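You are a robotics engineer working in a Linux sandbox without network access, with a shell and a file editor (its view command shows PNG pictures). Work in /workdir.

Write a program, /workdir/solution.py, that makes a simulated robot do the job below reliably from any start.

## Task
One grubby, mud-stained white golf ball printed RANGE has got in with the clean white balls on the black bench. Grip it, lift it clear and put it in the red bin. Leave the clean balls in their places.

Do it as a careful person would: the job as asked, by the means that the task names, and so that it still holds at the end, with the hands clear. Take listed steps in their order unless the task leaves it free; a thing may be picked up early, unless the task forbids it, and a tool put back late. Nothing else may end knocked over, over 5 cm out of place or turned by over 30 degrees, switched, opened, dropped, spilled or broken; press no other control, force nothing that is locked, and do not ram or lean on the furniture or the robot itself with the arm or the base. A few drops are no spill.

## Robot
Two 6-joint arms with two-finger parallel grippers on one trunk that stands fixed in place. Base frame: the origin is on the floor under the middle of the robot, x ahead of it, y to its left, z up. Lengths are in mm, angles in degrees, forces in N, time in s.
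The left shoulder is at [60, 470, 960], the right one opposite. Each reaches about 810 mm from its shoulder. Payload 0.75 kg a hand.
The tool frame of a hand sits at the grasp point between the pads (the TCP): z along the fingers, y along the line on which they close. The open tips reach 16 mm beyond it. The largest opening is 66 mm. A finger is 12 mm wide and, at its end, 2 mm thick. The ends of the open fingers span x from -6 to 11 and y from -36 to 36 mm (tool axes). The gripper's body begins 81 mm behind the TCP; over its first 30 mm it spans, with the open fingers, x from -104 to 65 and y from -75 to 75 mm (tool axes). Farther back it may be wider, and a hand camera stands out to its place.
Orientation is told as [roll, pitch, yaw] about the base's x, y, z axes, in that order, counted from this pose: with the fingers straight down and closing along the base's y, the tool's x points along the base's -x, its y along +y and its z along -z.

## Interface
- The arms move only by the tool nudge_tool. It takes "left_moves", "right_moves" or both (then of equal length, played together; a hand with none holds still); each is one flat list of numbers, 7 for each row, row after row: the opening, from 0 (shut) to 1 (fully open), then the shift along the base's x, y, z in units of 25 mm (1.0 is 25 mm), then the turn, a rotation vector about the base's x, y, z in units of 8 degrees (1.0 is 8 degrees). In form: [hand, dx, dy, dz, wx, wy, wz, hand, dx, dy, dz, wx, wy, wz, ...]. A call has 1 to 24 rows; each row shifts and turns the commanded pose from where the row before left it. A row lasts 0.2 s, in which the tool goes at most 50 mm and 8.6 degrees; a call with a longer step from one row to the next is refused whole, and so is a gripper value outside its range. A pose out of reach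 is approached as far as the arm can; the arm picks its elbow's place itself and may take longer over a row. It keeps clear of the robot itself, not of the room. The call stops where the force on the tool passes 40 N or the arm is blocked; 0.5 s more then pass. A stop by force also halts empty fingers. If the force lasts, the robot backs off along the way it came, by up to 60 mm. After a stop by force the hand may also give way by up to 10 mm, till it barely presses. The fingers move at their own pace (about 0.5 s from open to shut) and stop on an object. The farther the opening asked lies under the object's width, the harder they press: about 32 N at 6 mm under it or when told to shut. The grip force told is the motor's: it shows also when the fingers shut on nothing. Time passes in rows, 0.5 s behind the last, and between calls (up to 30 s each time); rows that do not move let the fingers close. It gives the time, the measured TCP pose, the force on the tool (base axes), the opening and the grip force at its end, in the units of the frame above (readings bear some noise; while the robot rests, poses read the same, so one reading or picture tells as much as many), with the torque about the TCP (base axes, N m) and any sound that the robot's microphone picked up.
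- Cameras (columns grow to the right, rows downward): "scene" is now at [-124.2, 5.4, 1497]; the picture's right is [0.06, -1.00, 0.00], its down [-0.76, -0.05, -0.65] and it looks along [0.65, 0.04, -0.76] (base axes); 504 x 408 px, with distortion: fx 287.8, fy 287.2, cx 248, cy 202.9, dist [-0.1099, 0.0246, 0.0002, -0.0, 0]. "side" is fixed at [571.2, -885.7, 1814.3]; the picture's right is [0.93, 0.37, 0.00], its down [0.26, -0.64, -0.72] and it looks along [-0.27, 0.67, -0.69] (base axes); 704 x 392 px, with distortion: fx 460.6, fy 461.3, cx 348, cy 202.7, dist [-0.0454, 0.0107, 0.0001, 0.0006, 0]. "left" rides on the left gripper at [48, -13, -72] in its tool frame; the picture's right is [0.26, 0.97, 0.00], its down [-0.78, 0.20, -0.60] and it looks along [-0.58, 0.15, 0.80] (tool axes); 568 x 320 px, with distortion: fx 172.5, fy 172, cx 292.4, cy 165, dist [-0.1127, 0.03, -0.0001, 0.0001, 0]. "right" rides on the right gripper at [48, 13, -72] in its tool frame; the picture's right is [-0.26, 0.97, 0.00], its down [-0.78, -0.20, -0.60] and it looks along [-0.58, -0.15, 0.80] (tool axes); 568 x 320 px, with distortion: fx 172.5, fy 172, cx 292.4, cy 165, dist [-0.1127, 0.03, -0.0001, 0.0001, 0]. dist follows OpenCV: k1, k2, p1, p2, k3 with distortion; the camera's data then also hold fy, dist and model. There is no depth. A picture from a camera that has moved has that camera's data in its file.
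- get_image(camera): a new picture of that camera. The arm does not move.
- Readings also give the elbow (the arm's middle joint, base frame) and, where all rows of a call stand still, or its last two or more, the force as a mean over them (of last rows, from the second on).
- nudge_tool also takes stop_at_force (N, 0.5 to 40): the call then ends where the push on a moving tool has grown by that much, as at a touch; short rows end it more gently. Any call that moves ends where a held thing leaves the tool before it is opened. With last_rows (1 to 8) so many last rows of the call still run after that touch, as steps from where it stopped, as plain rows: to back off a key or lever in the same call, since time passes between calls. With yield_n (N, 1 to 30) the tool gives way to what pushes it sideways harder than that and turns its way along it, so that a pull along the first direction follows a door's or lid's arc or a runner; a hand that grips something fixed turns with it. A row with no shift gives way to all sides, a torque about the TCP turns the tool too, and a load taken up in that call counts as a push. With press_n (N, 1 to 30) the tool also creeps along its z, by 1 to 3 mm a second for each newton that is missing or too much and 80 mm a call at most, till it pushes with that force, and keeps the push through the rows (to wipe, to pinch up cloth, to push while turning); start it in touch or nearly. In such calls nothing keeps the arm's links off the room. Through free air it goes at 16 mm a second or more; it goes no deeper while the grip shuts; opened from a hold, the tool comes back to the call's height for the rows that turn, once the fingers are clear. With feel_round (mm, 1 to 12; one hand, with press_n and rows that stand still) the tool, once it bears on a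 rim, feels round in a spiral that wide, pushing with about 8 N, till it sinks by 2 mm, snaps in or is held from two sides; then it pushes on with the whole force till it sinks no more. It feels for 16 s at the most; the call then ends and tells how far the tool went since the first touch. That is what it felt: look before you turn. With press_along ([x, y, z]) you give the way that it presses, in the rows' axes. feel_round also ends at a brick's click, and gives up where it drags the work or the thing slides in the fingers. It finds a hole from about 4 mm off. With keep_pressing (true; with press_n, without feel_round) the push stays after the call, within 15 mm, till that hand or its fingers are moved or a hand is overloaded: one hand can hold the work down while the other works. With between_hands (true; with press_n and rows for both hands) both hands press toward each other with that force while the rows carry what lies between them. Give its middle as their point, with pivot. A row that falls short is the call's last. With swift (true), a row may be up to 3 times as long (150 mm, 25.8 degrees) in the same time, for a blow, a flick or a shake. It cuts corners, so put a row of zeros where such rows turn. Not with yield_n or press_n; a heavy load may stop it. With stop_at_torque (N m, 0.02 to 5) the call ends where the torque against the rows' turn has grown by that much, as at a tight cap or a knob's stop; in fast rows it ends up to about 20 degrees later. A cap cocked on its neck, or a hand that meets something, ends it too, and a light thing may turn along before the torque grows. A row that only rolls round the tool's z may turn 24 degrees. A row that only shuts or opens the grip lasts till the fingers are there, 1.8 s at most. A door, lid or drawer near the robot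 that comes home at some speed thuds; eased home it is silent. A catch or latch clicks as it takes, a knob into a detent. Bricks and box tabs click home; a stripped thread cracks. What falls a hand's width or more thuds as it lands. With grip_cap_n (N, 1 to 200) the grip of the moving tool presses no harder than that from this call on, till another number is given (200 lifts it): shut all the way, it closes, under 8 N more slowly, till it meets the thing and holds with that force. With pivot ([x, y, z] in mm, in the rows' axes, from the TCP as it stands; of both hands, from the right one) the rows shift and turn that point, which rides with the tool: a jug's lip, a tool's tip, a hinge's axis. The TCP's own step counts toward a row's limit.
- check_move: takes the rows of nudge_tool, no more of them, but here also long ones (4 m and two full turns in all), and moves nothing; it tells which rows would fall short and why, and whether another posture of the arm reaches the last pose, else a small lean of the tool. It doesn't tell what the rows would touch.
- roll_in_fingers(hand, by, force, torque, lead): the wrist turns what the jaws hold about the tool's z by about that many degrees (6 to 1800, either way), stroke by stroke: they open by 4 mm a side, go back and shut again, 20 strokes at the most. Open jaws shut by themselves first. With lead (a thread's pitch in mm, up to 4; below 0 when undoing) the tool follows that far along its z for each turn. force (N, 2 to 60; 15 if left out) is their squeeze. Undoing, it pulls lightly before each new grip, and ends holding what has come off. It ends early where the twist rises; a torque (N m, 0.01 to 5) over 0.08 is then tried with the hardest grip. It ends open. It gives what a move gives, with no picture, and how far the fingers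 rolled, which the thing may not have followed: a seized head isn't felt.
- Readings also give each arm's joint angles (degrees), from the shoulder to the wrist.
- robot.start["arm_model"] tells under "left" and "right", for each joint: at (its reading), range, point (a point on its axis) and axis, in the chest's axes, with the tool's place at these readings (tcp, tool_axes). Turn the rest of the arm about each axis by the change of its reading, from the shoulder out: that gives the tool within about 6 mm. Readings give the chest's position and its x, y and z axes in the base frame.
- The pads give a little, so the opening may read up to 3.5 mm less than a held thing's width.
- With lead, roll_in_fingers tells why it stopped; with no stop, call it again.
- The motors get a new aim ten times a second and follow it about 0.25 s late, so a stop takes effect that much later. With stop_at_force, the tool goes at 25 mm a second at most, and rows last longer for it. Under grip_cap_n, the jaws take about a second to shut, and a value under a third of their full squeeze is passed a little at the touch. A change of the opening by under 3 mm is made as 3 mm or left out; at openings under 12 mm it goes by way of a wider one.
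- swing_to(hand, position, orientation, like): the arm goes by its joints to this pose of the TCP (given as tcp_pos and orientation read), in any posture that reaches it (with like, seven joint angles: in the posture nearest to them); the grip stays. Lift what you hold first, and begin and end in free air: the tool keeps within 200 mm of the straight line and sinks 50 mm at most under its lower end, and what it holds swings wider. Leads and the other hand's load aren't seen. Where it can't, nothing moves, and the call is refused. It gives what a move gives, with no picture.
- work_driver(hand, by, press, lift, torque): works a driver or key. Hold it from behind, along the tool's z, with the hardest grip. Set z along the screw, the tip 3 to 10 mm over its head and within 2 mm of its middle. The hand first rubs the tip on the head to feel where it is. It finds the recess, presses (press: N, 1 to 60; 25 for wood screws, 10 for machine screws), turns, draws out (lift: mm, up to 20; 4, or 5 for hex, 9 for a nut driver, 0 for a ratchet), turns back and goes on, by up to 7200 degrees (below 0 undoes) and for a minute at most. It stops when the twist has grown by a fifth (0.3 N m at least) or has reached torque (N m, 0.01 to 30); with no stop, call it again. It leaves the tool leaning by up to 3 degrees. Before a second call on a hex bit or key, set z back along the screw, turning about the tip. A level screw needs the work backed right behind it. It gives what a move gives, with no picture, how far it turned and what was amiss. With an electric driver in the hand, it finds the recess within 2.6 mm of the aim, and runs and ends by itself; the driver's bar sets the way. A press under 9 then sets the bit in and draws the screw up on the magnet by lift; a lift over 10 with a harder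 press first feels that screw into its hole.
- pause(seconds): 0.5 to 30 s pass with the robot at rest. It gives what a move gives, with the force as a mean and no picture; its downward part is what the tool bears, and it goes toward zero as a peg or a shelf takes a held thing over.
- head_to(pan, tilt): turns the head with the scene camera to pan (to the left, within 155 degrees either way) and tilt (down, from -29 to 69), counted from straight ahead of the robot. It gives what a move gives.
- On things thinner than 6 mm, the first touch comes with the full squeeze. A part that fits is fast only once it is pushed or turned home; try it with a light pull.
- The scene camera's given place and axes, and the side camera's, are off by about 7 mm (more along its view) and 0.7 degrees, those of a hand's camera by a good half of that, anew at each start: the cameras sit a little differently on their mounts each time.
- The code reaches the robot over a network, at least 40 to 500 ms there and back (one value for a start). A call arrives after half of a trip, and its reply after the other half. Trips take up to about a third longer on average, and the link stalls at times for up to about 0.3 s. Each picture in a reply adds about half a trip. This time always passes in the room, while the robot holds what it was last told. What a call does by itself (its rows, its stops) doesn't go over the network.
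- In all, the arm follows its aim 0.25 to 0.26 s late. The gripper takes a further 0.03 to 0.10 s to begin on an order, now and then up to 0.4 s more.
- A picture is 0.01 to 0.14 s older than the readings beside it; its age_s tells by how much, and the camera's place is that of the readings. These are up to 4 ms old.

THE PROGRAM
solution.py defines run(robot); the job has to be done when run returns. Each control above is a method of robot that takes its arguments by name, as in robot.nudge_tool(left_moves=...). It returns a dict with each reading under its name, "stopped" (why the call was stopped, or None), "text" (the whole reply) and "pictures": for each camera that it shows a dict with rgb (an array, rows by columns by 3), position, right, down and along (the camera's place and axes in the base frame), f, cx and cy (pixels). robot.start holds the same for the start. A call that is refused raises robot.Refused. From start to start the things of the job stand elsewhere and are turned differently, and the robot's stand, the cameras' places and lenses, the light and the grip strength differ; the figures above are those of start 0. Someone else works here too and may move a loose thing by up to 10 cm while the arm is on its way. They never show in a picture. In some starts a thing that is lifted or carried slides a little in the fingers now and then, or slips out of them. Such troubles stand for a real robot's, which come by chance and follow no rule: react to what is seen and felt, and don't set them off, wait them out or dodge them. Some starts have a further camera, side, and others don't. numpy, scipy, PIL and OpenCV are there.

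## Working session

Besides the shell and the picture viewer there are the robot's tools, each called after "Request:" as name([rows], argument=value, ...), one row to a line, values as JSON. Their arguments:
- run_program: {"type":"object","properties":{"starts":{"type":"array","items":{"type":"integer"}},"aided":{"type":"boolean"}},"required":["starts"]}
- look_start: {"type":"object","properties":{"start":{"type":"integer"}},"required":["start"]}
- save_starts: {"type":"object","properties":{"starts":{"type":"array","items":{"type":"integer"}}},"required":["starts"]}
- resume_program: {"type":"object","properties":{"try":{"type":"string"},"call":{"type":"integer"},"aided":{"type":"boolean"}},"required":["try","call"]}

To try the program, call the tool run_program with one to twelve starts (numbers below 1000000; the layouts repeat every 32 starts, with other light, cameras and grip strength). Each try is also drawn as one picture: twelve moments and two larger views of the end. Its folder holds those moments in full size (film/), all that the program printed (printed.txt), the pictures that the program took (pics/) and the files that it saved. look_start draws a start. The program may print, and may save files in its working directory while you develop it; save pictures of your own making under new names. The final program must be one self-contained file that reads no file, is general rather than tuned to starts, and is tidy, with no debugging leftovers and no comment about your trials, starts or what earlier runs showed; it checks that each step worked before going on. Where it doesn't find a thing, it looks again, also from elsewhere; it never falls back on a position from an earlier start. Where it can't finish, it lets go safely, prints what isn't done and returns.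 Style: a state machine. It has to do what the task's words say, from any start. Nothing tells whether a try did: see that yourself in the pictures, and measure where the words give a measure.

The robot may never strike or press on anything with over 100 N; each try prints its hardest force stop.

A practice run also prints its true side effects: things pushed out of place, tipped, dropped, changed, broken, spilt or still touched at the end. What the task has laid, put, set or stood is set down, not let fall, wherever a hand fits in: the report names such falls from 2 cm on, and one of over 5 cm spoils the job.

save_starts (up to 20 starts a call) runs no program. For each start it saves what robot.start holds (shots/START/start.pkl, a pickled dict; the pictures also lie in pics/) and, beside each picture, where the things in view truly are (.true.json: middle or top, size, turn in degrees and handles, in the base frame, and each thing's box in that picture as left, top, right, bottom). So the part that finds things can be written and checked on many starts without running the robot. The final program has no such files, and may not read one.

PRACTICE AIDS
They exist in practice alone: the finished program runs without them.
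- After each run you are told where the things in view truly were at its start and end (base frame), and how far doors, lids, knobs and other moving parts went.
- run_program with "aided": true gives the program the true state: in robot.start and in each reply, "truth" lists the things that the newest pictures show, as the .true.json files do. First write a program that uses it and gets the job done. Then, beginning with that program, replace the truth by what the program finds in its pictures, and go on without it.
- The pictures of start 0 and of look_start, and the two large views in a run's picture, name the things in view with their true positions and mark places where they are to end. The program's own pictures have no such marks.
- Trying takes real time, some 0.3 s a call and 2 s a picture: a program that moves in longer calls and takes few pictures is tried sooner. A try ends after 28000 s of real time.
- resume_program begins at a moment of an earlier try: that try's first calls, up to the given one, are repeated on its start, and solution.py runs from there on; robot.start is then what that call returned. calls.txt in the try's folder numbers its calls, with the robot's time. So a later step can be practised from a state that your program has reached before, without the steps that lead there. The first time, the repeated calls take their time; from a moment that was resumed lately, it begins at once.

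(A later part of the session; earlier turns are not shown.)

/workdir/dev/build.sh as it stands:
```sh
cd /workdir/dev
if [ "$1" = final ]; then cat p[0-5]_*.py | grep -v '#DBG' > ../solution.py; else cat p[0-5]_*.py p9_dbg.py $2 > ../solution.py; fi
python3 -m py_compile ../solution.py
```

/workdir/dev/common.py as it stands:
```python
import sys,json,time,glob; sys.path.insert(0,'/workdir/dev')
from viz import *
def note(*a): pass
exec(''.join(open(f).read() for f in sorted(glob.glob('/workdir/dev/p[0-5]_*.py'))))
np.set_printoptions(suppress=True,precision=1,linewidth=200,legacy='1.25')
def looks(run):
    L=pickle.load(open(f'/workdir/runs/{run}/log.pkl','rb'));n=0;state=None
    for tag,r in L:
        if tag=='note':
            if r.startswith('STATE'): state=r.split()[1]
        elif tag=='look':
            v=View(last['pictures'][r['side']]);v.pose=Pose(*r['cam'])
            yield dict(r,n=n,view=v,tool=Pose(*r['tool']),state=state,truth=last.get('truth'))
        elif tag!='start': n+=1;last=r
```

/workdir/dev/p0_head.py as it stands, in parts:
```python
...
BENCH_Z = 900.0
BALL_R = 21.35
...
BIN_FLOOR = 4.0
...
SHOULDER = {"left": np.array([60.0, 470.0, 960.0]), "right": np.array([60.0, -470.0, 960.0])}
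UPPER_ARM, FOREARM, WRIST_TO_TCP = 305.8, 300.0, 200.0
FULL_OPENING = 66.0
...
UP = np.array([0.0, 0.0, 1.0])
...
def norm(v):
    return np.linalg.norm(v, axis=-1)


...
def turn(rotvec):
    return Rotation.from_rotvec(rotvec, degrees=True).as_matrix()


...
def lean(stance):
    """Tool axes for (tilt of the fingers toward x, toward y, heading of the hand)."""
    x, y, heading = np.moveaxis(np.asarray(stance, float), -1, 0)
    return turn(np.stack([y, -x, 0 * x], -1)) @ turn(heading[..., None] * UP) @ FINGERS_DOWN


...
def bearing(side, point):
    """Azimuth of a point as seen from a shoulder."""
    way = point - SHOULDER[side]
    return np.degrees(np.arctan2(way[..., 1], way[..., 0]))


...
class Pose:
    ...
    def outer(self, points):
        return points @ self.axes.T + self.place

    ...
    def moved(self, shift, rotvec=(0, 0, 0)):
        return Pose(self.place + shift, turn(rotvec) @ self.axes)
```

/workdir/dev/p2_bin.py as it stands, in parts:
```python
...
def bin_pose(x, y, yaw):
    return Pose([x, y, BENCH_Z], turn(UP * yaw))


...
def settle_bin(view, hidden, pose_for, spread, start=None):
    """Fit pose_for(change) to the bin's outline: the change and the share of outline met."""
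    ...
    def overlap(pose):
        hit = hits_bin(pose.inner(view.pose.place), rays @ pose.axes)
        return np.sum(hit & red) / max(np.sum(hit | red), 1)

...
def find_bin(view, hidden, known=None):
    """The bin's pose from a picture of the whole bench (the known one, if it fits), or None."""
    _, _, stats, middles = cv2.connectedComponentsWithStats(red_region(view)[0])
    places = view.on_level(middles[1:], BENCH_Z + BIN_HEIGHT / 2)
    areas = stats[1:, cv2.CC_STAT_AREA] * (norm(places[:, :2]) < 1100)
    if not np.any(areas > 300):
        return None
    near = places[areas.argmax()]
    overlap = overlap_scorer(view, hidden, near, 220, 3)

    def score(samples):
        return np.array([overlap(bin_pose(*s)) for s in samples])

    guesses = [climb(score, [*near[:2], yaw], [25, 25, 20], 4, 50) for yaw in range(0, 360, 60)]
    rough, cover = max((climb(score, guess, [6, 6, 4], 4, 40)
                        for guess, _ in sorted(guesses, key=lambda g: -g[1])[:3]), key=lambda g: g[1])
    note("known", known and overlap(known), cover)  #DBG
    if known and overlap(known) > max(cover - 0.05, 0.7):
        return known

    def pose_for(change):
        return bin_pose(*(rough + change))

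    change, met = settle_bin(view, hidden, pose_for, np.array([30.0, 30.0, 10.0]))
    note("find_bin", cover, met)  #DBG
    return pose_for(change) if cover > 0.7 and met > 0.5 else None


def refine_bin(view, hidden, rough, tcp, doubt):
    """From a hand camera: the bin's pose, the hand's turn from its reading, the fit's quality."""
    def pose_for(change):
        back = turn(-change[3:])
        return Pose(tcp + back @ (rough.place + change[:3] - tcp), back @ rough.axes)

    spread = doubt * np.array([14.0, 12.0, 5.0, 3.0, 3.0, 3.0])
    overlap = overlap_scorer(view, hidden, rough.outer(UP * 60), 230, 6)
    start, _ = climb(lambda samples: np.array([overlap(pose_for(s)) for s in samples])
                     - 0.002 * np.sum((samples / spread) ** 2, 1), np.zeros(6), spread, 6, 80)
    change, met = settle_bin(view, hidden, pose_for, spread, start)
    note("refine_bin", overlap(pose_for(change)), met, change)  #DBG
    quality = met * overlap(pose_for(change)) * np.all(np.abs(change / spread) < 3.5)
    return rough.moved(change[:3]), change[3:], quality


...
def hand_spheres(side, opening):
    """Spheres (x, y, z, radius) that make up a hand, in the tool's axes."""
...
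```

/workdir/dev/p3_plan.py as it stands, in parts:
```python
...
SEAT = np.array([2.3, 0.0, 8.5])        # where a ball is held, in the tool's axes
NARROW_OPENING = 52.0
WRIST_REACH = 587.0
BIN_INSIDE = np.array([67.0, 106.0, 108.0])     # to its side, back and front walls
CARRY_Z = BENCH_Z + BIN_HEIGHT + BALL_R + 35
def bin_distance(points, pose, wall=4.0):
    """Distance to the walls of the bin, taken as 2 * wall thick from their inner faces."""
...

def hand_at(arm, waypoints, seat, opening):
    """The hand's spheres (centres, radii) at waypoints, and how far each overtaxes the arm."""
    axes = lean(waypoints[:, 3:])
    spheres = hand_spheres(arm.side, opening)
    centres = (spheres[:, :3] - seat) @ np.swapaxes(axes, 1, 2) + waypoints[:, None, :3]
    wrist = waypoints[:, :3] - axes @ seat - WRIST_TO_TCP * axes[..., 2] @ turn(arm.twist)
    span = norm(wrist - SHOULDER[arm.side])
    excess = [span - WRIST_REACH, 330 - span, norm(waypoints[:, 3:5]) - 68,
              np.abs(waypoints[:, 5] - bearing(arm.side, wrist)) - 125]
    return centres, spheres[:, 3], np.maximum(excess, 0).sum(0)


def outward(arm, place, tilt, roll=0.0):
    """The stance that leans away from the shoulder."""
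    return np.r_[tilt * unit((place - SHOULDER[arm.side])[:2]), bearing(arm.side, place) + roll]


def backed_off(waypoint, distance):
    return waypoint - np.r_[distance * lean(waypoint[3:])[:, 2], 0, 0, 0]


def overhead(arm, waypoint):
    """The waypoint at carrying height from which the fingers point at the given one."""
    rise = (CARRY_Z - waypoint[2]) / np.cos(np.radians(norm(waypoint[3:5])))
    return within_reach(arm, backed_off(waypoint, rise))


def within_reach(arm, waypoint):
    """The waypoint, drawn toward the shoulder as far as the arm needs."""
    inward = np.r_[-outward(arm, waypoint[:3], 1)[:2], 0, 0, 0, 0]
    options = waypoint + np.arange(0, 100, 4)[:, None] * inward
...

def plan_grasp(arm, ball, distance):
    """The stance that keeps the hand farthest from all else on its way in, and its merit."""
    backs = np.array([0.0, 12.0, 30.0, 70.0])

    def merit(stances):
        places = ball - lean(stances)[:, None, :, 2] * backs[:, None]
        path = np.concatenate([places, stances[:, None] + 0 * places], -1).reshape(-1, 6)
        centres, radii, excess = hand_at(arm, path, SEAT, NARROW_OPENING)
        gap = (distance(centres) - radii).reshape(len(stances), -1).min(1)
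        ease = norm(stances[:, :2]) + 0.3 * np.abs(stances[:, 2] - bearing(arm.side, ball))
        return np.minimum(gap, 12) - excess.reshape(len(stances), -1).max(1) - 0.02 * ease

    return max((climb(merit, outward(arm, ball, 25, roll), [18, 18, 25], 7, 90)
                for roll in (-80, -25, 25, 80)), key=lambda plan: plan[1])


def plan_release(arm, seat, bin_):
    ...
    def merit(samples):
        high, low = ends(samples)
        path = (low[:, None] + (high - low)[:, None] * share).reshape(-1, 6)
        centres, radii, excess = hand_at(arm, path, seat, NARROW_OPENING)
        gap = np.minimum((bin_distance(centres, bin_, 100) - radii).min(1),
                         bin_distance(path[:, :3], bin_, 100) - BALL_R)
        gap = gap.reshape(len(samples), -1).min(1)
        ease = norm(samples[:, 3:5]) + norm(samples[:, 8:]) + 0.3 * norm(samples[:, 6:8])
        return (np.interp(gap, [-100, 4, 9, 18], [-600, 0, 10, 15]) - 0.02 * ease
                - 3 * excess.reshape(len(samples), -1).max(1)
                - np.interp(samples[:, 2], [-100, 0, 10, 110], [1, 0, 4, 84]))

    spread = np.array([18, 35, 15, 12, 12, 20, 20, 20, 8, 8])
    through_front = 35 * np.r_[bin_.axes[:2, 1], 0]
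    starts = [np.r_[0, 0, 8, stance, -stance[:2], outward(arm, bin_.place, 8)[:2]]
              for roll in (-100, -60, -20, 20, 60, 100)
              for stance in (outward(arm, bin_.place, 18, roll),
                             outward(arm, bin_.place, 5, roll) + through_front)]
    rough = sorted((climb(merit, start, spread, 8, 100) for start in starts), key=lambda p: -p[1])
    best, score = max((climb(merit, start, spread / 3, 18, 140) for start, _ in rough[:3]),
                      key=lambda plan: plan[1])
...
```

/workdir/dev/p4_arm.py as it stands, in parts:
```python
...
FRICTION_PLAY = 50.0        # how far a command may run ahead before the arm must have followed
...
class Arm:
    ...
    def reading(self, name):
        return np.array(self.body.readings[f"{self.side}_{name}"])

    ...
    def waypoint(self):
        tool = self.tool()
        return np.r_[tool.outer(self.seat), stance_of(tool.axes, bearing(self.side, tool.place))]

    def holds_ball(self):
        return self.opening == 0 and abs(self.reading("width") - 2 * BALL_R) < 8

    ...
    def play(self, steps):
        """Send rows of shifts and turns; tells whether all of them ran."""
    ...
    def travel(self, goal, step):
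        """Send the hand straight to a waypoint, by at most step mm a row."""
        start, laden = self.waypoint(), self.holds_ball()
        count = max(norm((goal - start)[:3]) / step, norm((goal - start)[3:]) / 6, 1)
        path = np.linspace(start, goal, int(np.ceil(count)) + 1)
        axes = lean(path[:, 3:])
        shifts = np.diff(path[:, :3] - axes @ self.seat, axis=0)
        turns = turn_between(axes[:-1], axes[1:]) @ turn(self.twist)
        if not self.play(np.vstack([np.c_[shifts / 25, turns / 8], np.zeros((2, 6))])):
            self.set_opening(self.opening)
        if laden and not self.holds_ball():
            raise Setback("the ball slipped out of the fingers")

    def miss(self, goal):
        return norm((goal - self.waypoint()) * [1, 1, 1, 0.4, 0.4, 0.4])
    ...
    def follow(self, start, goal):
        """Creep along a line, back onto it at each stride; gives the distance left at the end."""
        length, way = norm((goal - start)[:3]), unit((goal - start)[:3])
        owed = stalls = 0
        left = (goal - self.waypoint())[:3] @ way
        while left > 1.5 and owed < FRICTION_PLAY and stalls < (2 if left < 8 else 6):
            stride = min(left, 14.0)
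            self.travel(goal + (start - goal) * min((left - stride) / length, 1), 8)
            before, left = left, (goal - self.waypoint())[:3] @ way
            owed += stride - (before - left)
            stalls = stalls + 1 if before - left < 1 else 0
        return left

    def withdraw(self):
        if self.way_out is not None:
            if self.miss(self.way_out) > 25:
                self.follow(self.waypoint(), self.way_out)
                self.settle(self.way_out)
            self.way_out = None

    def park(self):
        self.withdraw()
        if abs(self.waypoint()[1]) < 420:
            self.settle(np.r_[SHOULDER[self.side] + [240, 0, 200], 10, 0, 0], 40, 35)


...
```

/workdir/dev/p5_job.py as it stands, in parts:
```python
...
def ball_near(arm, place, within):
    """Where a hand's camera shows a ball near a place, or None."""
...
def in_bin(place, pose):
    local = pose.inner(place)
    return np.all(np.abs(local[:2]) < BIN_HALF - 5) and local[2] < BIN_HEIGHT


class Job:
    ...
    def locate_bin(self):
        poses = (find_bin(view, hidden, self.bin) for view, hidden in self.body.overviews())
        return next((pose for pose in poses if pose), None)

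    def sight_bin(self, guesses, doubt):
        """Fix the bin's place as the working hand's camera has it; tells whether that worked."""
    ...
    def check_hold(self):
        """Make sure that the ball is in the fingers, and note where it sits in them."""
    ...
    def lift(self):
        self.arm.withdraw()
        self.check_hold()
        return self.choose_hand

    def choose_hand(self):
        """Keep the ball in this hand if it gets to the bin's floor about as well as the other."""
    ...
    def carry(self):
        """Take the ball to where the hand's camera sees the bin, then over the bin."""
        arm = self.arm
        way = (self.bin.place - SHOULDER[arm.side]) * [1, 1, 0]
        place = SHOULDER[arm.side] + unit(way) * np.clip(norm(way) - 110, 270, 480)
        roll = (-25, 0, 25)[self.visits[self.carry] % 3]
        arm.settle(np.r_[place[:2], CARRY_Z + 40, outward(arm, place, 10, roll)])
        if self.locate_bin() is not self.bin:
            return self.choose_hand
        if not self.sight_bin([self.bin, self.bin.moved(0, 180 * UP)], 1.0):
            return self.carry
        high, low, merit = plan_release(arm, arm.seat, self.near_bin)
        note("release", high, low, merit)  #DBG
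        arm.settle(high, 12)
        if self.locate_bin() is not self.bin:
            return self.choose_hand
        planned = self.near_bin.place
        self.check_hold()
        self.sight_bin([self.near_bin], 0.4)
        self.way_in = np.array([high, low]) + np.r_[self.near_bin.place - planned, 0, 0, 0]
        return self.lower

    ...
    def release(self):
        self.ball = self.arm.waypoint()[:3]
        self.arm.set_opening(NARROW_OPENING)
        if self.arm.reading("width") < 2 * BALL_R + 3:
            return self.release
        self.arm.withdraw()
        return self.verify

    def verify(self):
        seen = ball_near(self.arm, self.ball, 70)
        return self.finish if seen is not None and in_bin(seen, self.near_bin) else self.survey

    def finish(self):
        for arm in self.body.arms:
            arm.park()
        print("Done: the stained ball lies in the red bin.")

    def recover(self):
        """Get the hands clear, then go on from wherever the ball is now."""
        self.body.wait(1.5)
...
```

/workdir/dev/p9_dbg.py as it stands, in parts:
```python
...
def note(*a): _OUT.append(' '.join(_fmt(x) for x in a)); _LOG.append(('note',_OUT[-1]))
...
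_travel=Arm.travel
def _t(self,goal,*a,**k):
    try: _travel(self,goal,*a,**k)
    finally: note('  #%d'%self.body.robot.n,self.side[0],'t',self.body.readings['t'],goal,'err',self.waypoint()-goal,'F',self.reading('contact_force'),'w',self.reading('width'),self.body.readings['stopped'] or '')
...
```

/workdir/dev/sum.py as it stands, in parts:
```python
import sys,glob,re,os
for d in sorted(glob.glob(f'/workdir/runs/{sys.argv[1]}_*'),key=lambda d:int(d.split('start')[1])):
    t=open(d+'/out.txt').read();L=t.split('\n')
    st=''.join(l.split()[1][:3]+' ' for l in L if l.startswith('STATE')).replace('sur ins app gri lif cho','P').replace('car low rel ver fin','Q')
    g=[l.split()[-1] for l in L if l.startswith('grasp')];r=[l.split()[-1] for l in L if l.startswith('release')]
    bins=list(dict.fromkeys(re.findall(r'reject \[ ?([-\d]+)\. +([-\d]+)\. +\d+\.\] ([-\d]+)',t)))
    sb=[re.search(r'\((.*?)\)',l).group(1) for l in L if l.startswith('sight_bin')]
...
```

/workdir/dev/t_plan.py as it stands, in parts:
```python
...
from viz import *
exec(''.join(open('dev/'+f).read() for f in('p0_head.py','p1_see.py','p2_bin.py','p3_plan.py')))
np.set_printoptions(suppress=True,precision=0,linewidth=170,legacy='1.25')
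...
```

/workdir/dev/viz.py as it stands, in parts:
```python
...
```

```bash
cd /workdir && python3 dev/sum.py 008; grep -E "^known|^find_bin|STATE|^release|own" runs/008_start13/out.txt | head -32 | tr '\n' ';'; echo; for s in 0 1 5 8 12; do grep -h "^known" runs/008_start$s/out.txt | tr '\n' ';'; echo; done; grep -B2 -A3 STOP runs/008_start8/out.txt | cut -c1-140; sed -n '/STATE carry/,$p' runs/008_start12/out.txt | cut -c1-140
```

```text
0 P han Q  g 5.38 r 13.58 sb ['0.97 0.72', '0.99'] stops 0 z 927 mount 0.88 0.93  
1 P han Q  g 2.20 r 12.21 sb ['0.62 0.31', '0.97'] stops 0 z 926 mount 0.93 0.81 0.80 0.79 0.86  
5 P car low rel ver sur ins fin  g 3.84 r 11.83 sb ['0.96 0.53', '0.79'] stops 0 z 928 mount 0.92 0.95  
8 P han car low rel ver sur ins fin  g 6.67 r 11.28 sb ['0.83 0.81', '0.99'] stops 3 z 927 mount 0.94 0.91  
12 P Q  g 5.93 r 10.94 sb ['0.86 0.28', '0.98'] stops 0 z 927 mount 0.92 BIN [('472', '61', '-59'), ('468', '59', '-58')] 
13 P han car cho car cho car cho car cho car cho car cho car cho car cho car cho car cho  g 3.09 r -32.02 -20.94 -27.30 -33.35 -25.11 -27.12 -25.83 -22.71 -25.82 -30.63 sb ['0.94 0.25', '0.94 0.88', '0.98 0.53', '0.94 0.00', '0.92 0.85', '0.91 0.51', '0.89 0.30', '0.91 0.85', '0.96 0.51', '0.91 0.13'] stops 0 z mount 0.92 0.95  
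STATE survey;known None 0.94;find_bin 0.94 0.78;STATE inspect;STATE approach;STATE grip;STATE lift;STATE choose_hand;known 0.88 0.93;own merit [660.6 71. 900. ] -70.69;STATE hand_over;STATE carry;known 0.88 0.93;release [ 675.7 77.6 1081.3 61.6 -21.4 -55.4] [683.6 38.9 971.2 54.4 -28.6 -55.4] -32.02;known 0.88 0.96;find_bin 0.96 0.86;STATE choose_hand;known 0.88 0.96;find_bin 0.96 0.90;known 0.88 0.93;own merit [660.6 71. 900. ] -45.93;STATE carry;known 0.88 0.93;release [ 676.6 49.2 1081.3 56.2 -38.4 -63. ] [677.3 47.1 958.4 50. -26.1 -63. ] -20.94;known 0.89 0.99;find_bin 0.99 0.95;STATE choose_hand;known 0.89 0.99;find_bin 0.99 0.90;known 0.88 0.93;own merit [660.6 71. 900. ] -45.66;STATE carry;
known None 0.98;known 0.98 0.99;known 0.98 0.98;known 0.97 0.98;known 0.97 0.98;
known None 0.98;known 0.94 1.00;known 0.97 0.98;known 0.97 0.98;known 0.98 1.00;known 0.98 1.00;
known None 0.99;known 0.98 0.99;known 0.98 0.99;known 0.98 0.98;known 0.97 0.98;known 0.99 0.99;
known None 0.98;known 0.97 0.98;known 0.98 0.99;known 0.97 1.00;known 0.95 0.97;known 0.98 0.98;
known None 0.99;known 0.98 0.99;known 0.98 0.99;known 0.98 0.99;known 0.95 0.97;
#69 l t 109.30 [ 501.7 -5. 943.1 -5.6 -36. -148.1] err [ -1.3 0.7 -14.7 -0.6 0.9 0.4] F [ 25. -18.7 4.5] w 51.9 
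#70 l t 110.70 [ 501.7 -5. 942.5 -5.6 -35.9 -148.1] err [ 0.2 -1.7 -1.8 -0.1 0. 0.1] F [-14.6 10. -7.1] w 51.9 
STOP stopped in row 3 (left hand): the force on the tool passed its limit at 40 N (the readings are from after the stop); the commanded pose
#72 l open 52.00 [ 501.6 -7.2 942.8 -5.9 -36.8 -148.1] F [13.4 -9.2 4. ] w 51.9 0.1 
#72 l t 113.40 [ 501.8 -6.4 954.9 -5.7 -38.1 -148.1] err [ -0.2 -0.7 -12. -0.2 1.3 -0. ] F [13.4 -9.2 4. ] w 51.9 
#73 l t 114.80 [ 501.8 -6.7 957. -5.7 -38.5 -148.1] err [ -2.7 -2.7 -14.8 -1.1 0.8 -0. ] F [ 27.7 -20.3 4.2] w 51.9 
#74 l t 116.20 [ 501.8 -6.7 956.6 -5.7 -38.4 -148.1] err [-0.1 -0.1 -4.2 -0.4 0.2 0. ] F [ 31.8 -24.3 2.1] w 51.9 
STOP stopped in row 4 (left hand): the force on the tool passed its limit at 40 N (the readings are from after the stop); the commanded pose
#76 l open 52.00 [ 502.9 -7.3 967.8 -5.7 -39.9 -147.9] F [-19.8 14.5 -5.6] w 51.9 0.1 
#76 l t 119.40 [ 501.9 -7.8 966.4 -5.8 -40.1 -148.1] err [0.9 0.5 1.4 0.1 0.2 0.1] F [-19.8 14.5 -5.6] w 51.9 
#77 l t 120.80 [ 502.1 -9.6 981.6 -6. -42.8 -148.1] err [ 0.7 -1.6 -11. -0.4 0.9 0.3] F [ 13.8 -10.8 0.8] w 51.9 
STOP stopped in row 3 (left hand): the force on the tool passed its limit at 40 N (the readings are from after the stop); the commanded pose
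#79 l open 52.00 [ 502.7 -11.4 982.1 -6.5 -44.2 -147.6] F [-15.2 10.9 -1.7] w 51.9 0.2 
#79 l t 123.30 [ 503. -22.4 1087.7 -7. -61.6 -148. ] err [ -0.4 11. -105.7 0.5 17.5 0.4] F [-15.2 10.9 -1.7] w 51.9 
#80 l t 125.50 [ 503. -22.4 1087.7 -7. -61.6 -148. ] err [ 2.5 -4.3 -31.7 -1.1 2.2 1.1] F [-3.8 2.3 -8. ] w 51.9 
STATE carry
#36 r t 68.20 [ 353.9 -90.5 1121.3 6.1 7.9 52.2] err [ 1.8 1.2 8.1 -2.8 0. -2.1] F [12.2 14.9 8.4] w 40.2 
#37 pic scene (golf b [ 356. -97. 1132.] -173.00) (reject [472. 61. 962.] -59.00)
known 0.98 0.99
#38 pic right (golf b [ 356. -97. 1132.] -173.00) (reject [472. 61. 962.] -59.00)
refine_bin 0.88 0.98 [-4.8 2.4 4.1 -1. -0.8 1.2]
refine_bin 0.71 0.40 [-2.2 1.3 4.3 -4.5 7.8 0.2]
sight_bin (0.86 0.28) [468.6 66.1 904.1] [-0.5 1.1 0.8]
release [ 438.3 72.2 1081.3 24.6 35.8 97.8] [483.6 98.5 929.4 23.9 32.7 97.8] 10.94
#39 r t 74.20 [ 438.3 72.2 1081.3 24.6 35.8 97.8] err [-5.7 -6.7 7.8 -1.7 1.1 0.6] F [-16.4 -24.6 -11.6] w 40.2 
#40 pic scene (golf b [ 435. 58. 1087.] -129.00) (reject [472. 61. 962.] -59.00)
known 0.98 0.99
#41 pic right (golf b [ 435. 58. 1088.] -129.00) (reject [472. 61. 962.] -59.00)
ball_near (([ 2.4 -0.4 3.4] [-0. -1.7 1.4] 0.76 0.16 82.77))
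#42 pic right (golf b [ 435. 58. 1088.] -129.00) (reject [472. 61. 962.] -59.00)
refine_bin 0.98 1.00 [-1.7 -0.1 0.1 -0. 0.7 -0.2]
sight_bin (0.98) [466.9 66. 904.2] [-0.5 1.8 0.7]
STATE lower
#43 r t 78.40 [ 437.4 72.7 1078.6 24.6 35.7 97.8] err [1.1 0.2 1.2 0.2 0.3 0.5] F [-17.3 -26.5 -12.8] w 40.2 
#44 r t 80.00 [ 441.2 74.8 1066.2 24.5 35.5 97.8] err [-1.1 0.6 5.9 0.3 0.7 -0.1] F [4. 4.3 7.9] w 40.2 
#45 r t 81.60 [ 443.5 76.2 1058.4 24.5 35.3 97.8] err [-1.2 1.3 -3. -0.2 -0.2 -0. ] F [ -8.5 -11.2 -3.3] w 40.2 
#46 r t 83.20 [ 448.2 78.9 1042.6 24.4 35. 97.8] err [-1.5 0.1 1.8 -0.1 0. 0.1] F [-0.2 0.7 4.6] w 40.2 
#47 r t 84.80 [ 451.5 80.8 1031.4 24.3 34.8 97.8] err [ 0.7 -0.5 -0.5 -0. -0.1 0.1] F [-0.7 -3.4 3.1] w 40.2 
#48 r t 86.40 [ 455.6 83.2 1017.6 24.3 34.5 97.8] err [-1. 0.3 0.9 0.1 0.3 0.1] F [4.7 6.7 7.1] w 40.2 
#49 r t 88.00 [ 459.3 85.3 1005.4 24.2 34.2 97.8] err [-1.1 -1. -6.4 -0.2 -0.7 0.1] F [-19. -26.7 -8.5] w 40.2 
#50 r t 89.60 [464.8 88.5 986.9 24.1 33.9 97.8] err [ 0.3 -1. -0.6 -0.5 -0.4 -0.1] F [-19.1 -26.1 -5.5] w 40.2 
#51 r t 91.20 [468.9 90.9 973.2 24.1 33.6 97.8] err [1.5 1.7 5.8 0.5 1. 0.1] F [3.2 5.4 5.7] w 40.2 
#52 r t 92.70 [471.5 92.4 964.5 24. 33.4 97.8] err [ 0.2 -0.9 -1.2 0.2 -0.2 -0.3] F [-7.3 -8.2 0.2] w 40.2 
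#53 r t 94.30 [475.7 94.8 950.3 24. 33.2 97.8] err [-2.3 -1.1 -5.2 -0.3 -0.6 -0.2] F [-19.6 -24.8 -3. ] w 40.2 
#54 r t 95.90 [480.8 97.8 933.2 23.9 32.8 97.8] err [ 0.6 -0.5 0.9 -0.1 0. -0. ] F [-15.2 -20.1 -1.1] w 40.2 
#55 r t 97.30 [481.9 98.4 929.5 23.9 32.7 97.8] err [ 0.7 0. 0.7 -0. 0.2 0.1] F [-21.6 -28.9 -3.5] w 40.2 
#56 pic scene (golf b [486. 92. 927.] -130.00) (reject [472. 61. 962.] -59.00)
known 0.95 0.97
STATE release
#57 r open 52.00 [484.9 98.3 932.9 24.2 33.2 97.8] F [-17.8 -24.6 -2.4] w 52.1 0.1 
#58 r t 101.50 [480.6 96. 946. 24.2 33.4 97.8] err [ 2.4 1.1 -13. -0.2 -0.5 0. ] F [21.9 29.5 5.9] w 51.8 
#59 r t 103.30 [480.4 95.9 946.8 24.2 33.4 97.8] err [ -0.9 -1.9 -14.3 -1. -1.4 0.1] F [20.3 27.4 2.5] w 52.1 
#60 r t 104.90 [480. 95.7 948. 24.2 33.4 97.8] err [-1.1 0.3 -5.5 -0.3 -0.4 0. ] F [ 4.8 7.4 -5.3] w 52.1 
#61 r t 106.50 [477.2 94.2 956.5 24.3 33.6 97.8] err [ 0.8 1. -2.8 -0.2 -0.4 0. ] F [-1. -3.5 -9.5] w 52.1 
#62 r t 108.00 [473.9 92.4 966.8 24.3 33.8 97.8] err [1.9 2.2 7.7 0.5 1.1 0.2] F [21.1 29.3 2. ] w 52.1 
#63 r t 109.60 [467.7 89. 985.9 24.3 34.1 97.8] err [ 0.6 -0. 0.9 0.1 0. 0.1] F [17.4 23.5 1.5] w 52.1 
#64 r t 111.30 [463.2 86.6 999.6 24.4 34.3 97.8] err [-0.3 0.6 -0.5 -0.2 -0.2 -0.1] F [ 7.4 9.8 -4. ] w 52.1 
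#65 r t 112.80 [ 459.1 84.4 1012.3 24.4 34.6 97.8] err [ 0.8 1. -0.1 0.1 -0.1 -0.1] F [16.8 21.1 1.9] w 52.1 
#66 r t 114.40 [ 455. 82.1 1025. 24.4 34.8 97.8] err [ 0.3 0.8 2.9 0.3 0.2 -0.1] F [20.6 27.3 5.1] w 52.1 
#67 r t 116.00 [ 449.9 79.4 1040.4 24.5 35. 97.8] err [-0.8 0.3 -1.8 -0.3 -0.1 0.1] F [ 9.7 10.2 -2.6] w 52.1 
#68 r t 117.60 [ 446.1 77.3 1052.2 24.5 35.2 97.8] err [ 0.6 -0.6 -2.1 -0.4 -0.5 0.2] F [ 9.1 13.6 -0.1] w 52.1 
#69 r t 119.20 [ 442.5 75.4 1063.3 24.5 35.4 97.8] err [ 0.8 0.8 -1.2 -0.1 -0.1 -0. ] F [ 4.4 4.3 -4.6] w 52.1 
#70 r t 120.80 [ 438.7 73.3 1075. 24.5 35.6 97.8] err [-0.2 0.5 1.4 0.1 0.2 -0.2] F [ 7.9 10. -0.5] w 52.1 
#71 r t 122.30 [ 436.6 72.2 1081.4 24.6 35.8 97.8] err [-0.1 0.5 0.1 -0. 0.2 0.1] F [ 0.1 0. -6.6] w 52.1 
STATE verify
#72 pic right (golf b [490. 89. 925.] -132.00) (reject [468. 59. 962.] -58.00)
ball_near (([ 72.5 27. 161.4] [ 9.2 6.2 -11.9] 0.64 0.09 67.41))
STATE finish
#73 r t 128.70 [ 300. -470. 1160. 10. 0. 0.] err [-0.6 -2.7 29. 0.7 -2.3 0.1] F [ 1. 0.3 -8.9] w 52.1 
```

```bash
cd /workdir && cat > dev/ed.py <<'E'
def sub(f,a,b):
    t=open('/workdir/dev/'+f).read(); assert a in t,a; open('/workdir/dev/'+f,'w').write(t.replace(a,b))
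def cut(f,a,b,new):
    t=open('/workdir/dev/'+f).read(); i=t.index(a); j=t.index(b,i) if b else len(t); open('/workdir/dev/'+f,'w').write(t[:i]+new+t[j:])
E
cat > /tmp/t13.py <<'E'
exec(open('/workdir/dev/common.py').read())
from scipy.optimize import differential_evolution as de
class A:
    def __init__(s,side): s.side=side;s.twist=np.zeros(3)
B=bin_pose(647,70,90)
for side in('left','right'):
 for R in(587,595):
  for lo,hi in((-170,-110),(-110,-55),(-55,0),(0,55),(55,110),(110,170)):
    def f(v):
        v=v.T;w=np.c_[B.outer(np.c_[v[:,:2],25.35+v[:,2]]),v[:,3:5],v[:,5]+bearing(side,B.place)]
        c,r,_=hand_at(A(side),w,SEAT,50);ax=lean(w[:,3:]);sp=norm(w[:,:3]-208.5*ax[...,2]-SHOULDER[side])
        g=np.minimum((bin_distance(c,B)-r).min(1),bin_distance(w[:,:3],B)-21.35)
        g2=(bin_distance(c[:,:110],B,100)).min(1)
        return v[:,2]+20*np.maximum(5-np.minimum(g,g2),0)+5*np.maximum(sp-R,0)
    r=de(f,[(-45,45),(-85,85),(0,120),(-20,70),(-70,70),(lo,hi)],vectorized=True,updating='deferred',polish=False,seed=0,maxiter=250,popsize=20,strategy='rand1bin',tol=1e-4)
    print(side,R,r.x,round(r.fun,1))
E
OMP_NUM_THREADS=1 python3 /tmp/t13.py
```

```text
left 587 [ -11.1   23.6   58.5   43.2  -12.5 -158. ] 58.5
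left 587 [  2.6  22.6  70.9  24.6 -36.7 -55.1] 71.2
left 587 [-20.8 -32.5  34.5  51.2 -25.3 -25.5] 34.5
left 587 [ -6.8  36.4  53.7  38.8 -12.6  28.3] 54.0
left 587 [-31.2 -23.5  44.3  50.4 -27.1  83.4] 44.3
left 587 [ 19.2 -31.2  66.8  48.1 -20.2 132.7] 69.1
left 595 [ -11.6   26.5   53.1   37.1  -14.4 -158.8] 53.1
left 595 [ 10.4  26.5  65.   23.7 -29.4 -55.5] 65.0
left 595 [-30.  -31.5  20.4  43.7 -31.8 -37.5] 20.4
left 595 [ -6.3  38.5  47.9  34.5 -11.4  28.6] 47.9
left 595 [-33.2 -16.4  29.8  46.1 -23.4  80.6] 30.0
left 595 [ 20.6 -33.8  60.6  52.9  -9.2 116.7] 60.6
right 587 [ -21.8   59.5  107.5   36.4   48.6 -169.4] 107.5
right 587 [-30.2  84.8 120.   57.4  20.5 -55. ] 143.5
right 587 [-10.2  54.9 102.9  51.6  38.7  -5.6] 102.9
right 587 [-24.4  50.5 102.9  41.4  45.1   7.9] 102.9
right 587 [-43.9  84.9 119.3   9.2  68.4  55.2] 119.3
right 587 [-13.8  78.5 107.7  49.5  32.9 167. ] 107.7
right 595 [ -32.3   50.3  106.4   36.5   44.8 -167.4] 106.4
right 595 [-29.2  84.7 119.5  56.3  18.5 -55.2] 119.5
right 595 [-13.3  53.3 100.9  47.3  37.8  -3.6] 100.9
right 595 [-24.6  53.7 101.5  36.1  44.9   9.6] 101.5
right 595 [-44.8  67.3 118.3  15.5  62.   55.3] 118.3
right 595 [ -8.4  72.5 106.4  48.   33.4 168.5] 106.4
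```

```bash
cd /workdir && python3 - <<'E'
exec(open('dev/ed.py').read())
cut('p3_plan.py','def hand_at','def outward','''def hand_at(arm, waypoints, seat):
    """The hand's spheres (centres, radii) at waypoints, and how much each strains the arm."""
    axes = lean(waypoints[:, 3:])
    spheres = hand_spheres(arm.side, NARROW_OPENING)
    centres = (spheres[:, :3] - seat) @ np.swapaxes(axes, 1, 2) + waypoints[:, None, :3]
    wrist = waypoints[:, :3] - axes @ seat - WRIST_TO_TCP * axes[..., 2] @ turn(arm.twist)
    stretch = np.interp(norm(wrist - SHOULDER[arm.side]),
                        [0, 330, 560, 587, 597, 1597], [330, 0, 0, EASY_STRAIN, 7, 3000])
    beyond = [norm(waypoints[:, 3:5]) - 68, np.abs(waypoints[:, 5] - bearing(arm.side, wrist)) - 125]
    return centres, spheres[:, 3], stretch + 3 * np.maximum(beyond, 0).sum(0)


''')
sub('p3_plan.py',"WRIST_REACH = 587.0\n","EASY_STRAIN = 1.5                       # up to here the elbow is well bent\n")
sub('p0_head.py',"UPPER_ARM, FOREARM, WRIST_TO_TCP = 305.8, 300.0, 200.0","WRIST_TO_TCP = 200.0")
cut('p3_plan.py','def overhead','def plan_grasp','''def overhead(arm, waypoint):
    """A waypoint at carrying height, in easy reach, with the fingers pointing at the given one."""
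    rise = (CARRY_Z - waypoint[2]) / np.cos(np.radians(norm(waypoint[3:5])))
    inward = np.r_[-outward(arm, waypoint[:3], 1)[:2], 0, 0, 0, 0]
    options = backed_off(waypoint, rise) + np.arange(0, 100, 4)[:, None] * inward
    return options[np.maximum(hand_at(arm, options, SEAT)[2], EASY_STRAIN / 2).argmin()]


''')
sub('p3_plan.py',"centres, radii, excess = hand_at(arm, path, SEAT, NARROW_OPENING)","centres, radii, strain = hand_at(arm, path, SEAT)")
sub('p3_plan.py',"excess.reshape(len(stances)","strain.reshape(len(stances)")
cut('p3_plan.py',"        centres, radii, excess = hand_at(arm, path, seat","    spread = np.array([18, 35",'''        centres, radii, strain = hand_at(arm, path, seat)
        gap = np.minimum((bin_distance(centres, bin_, 100) - radii).min(1),
                         bin_distance(path[:, :3], bin_, 100) - BALL_R)
        gap = gap.reshape(len(samples), -1).min(1)
        over_floor = (centres[::len(share), :, 2] - radii).min(1) - bin_.place[2] - BIN_FLOOR
        ease = norm(samples[:, 3:5]) + norm(samples[:, 8:]) + 0.3 * norm(samples[:, 6:8])
        return (np.interp(gap, [-100, 4, 9, 18], [-600, 0, 10, 15]) - 0.02 * ease
                - 2 * np.maximum(4 - over_floor, 0) - strain.reshape(len(samples), -1).max(1)
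                - np.interp(samples[:, 2], [-100, 0, 10, 30, 140], [1, 0, 3, 20, 240]))

''')
cut('p2_bin.py','    note("known"','def refine_bin','''
    def pose_for(change):
        return bin_pose(*(rough + change))

    change, met = settle_bin(view, hidden, pose_for, np.array([30.0, 30.0, 10.0]))
    pose = pose_for(change)
    note("find_bin", cover, met, known and overlap(known), pose.place)  #DBG
    if known and (overlap(known) > max(cover - 0.06, 0.7) or (
            norm(pose.place - known.place) < 15 and abs(pose.axes[:, 0] @ known.axes[:, 0]) > 0.99)):
        return known
    return pose if cover > 0.7 and met > 0.5 else None


''')
sub('p4_arm.py','abs(self.reading("width") - 2 * BALL_R) < 8','25 < self.reading("width") < 2 * BALL_R + 4')
sub('p4_arm.py','"""Send the hand straight to a waypoint, by at most step mm a row."""','"""Send the hand straight to a waypoint at step mm a row; tells whether no stop came."""')
sub('p4_arm.py','''        if not self.play(np.vstack([np.c_[shifts / 25, turns / 8], np.zeros((2, 6))])):
''','''        through = self.play(np.vstack([np.c_[shifts / 25, turns / 8], np.zeros((2, 6))]))
        if not through:
''')
sub('p4_arm.py','''out of the fingers")
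''','''out of the fingers")
        return through
''')
cut('p4_arm.py','        owed = stalls = 0','    def withdraw','''        left = (goal - self.waypoint())[:3] @ way
        owed = stalls = stops = 0
        while left > 1.5 and owed < FRICTION_PLAY and stalls < (2 if left < 8 else 6) and stops < 8:
            stride = min(left, 14.0)
            through = self.travel(goal + (start - goal) * min((left - stride) / length, 1), 8)
            before, left = left, (goal - self.waypoint())[:3] @ way
            owed = owed + stride - (before - left) if through else 0
            stalls = stalls + 1 if before - left < 1 else 0
            stops += not through
        return left

''')
sub('p5_job.py','''        if not self.sight_bin([self.bin, self.bin.moved(0, 180 * UP)], 1.0):
            return self.carry
''','''        self.check_hold()
        if not self.sight_bin([self.bin, self.bin.moved(0, 180 * UP)], 1.0):
            return self.carry
''')
sub('p5_job.py','''        planned = self.near_bin.place
        self.check_hold()
''','''        planned = self.near_bin.place
''')
cut('p5_job.py','        self.arm.withdraw()\n        return self.verify','    def finish','''        return self.verify

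    def verify(self):
        """See that the ball stays behind as the hand draws back, and that the bin stands."""
        arm, (high, low) = self.arm, self.way_in
        arm.follow(low, low + 0.3 * (high - low))
        seen = ball_near(arm, np.r_[self.ball[:2], BENCH_Z + BIN_FLOOR + BALL_R], 50)
        arm.park()
        if seen is None or not in_bin(seen, self.near_bin) or self.locate_bin() is not self.bin:
            return self.survey
        return self.finish

''')
sub('p9_dbg.py',"try: _travel(self","try: return _travel(self")
E
sh dev/build.sh
```

```text
(no output)
```

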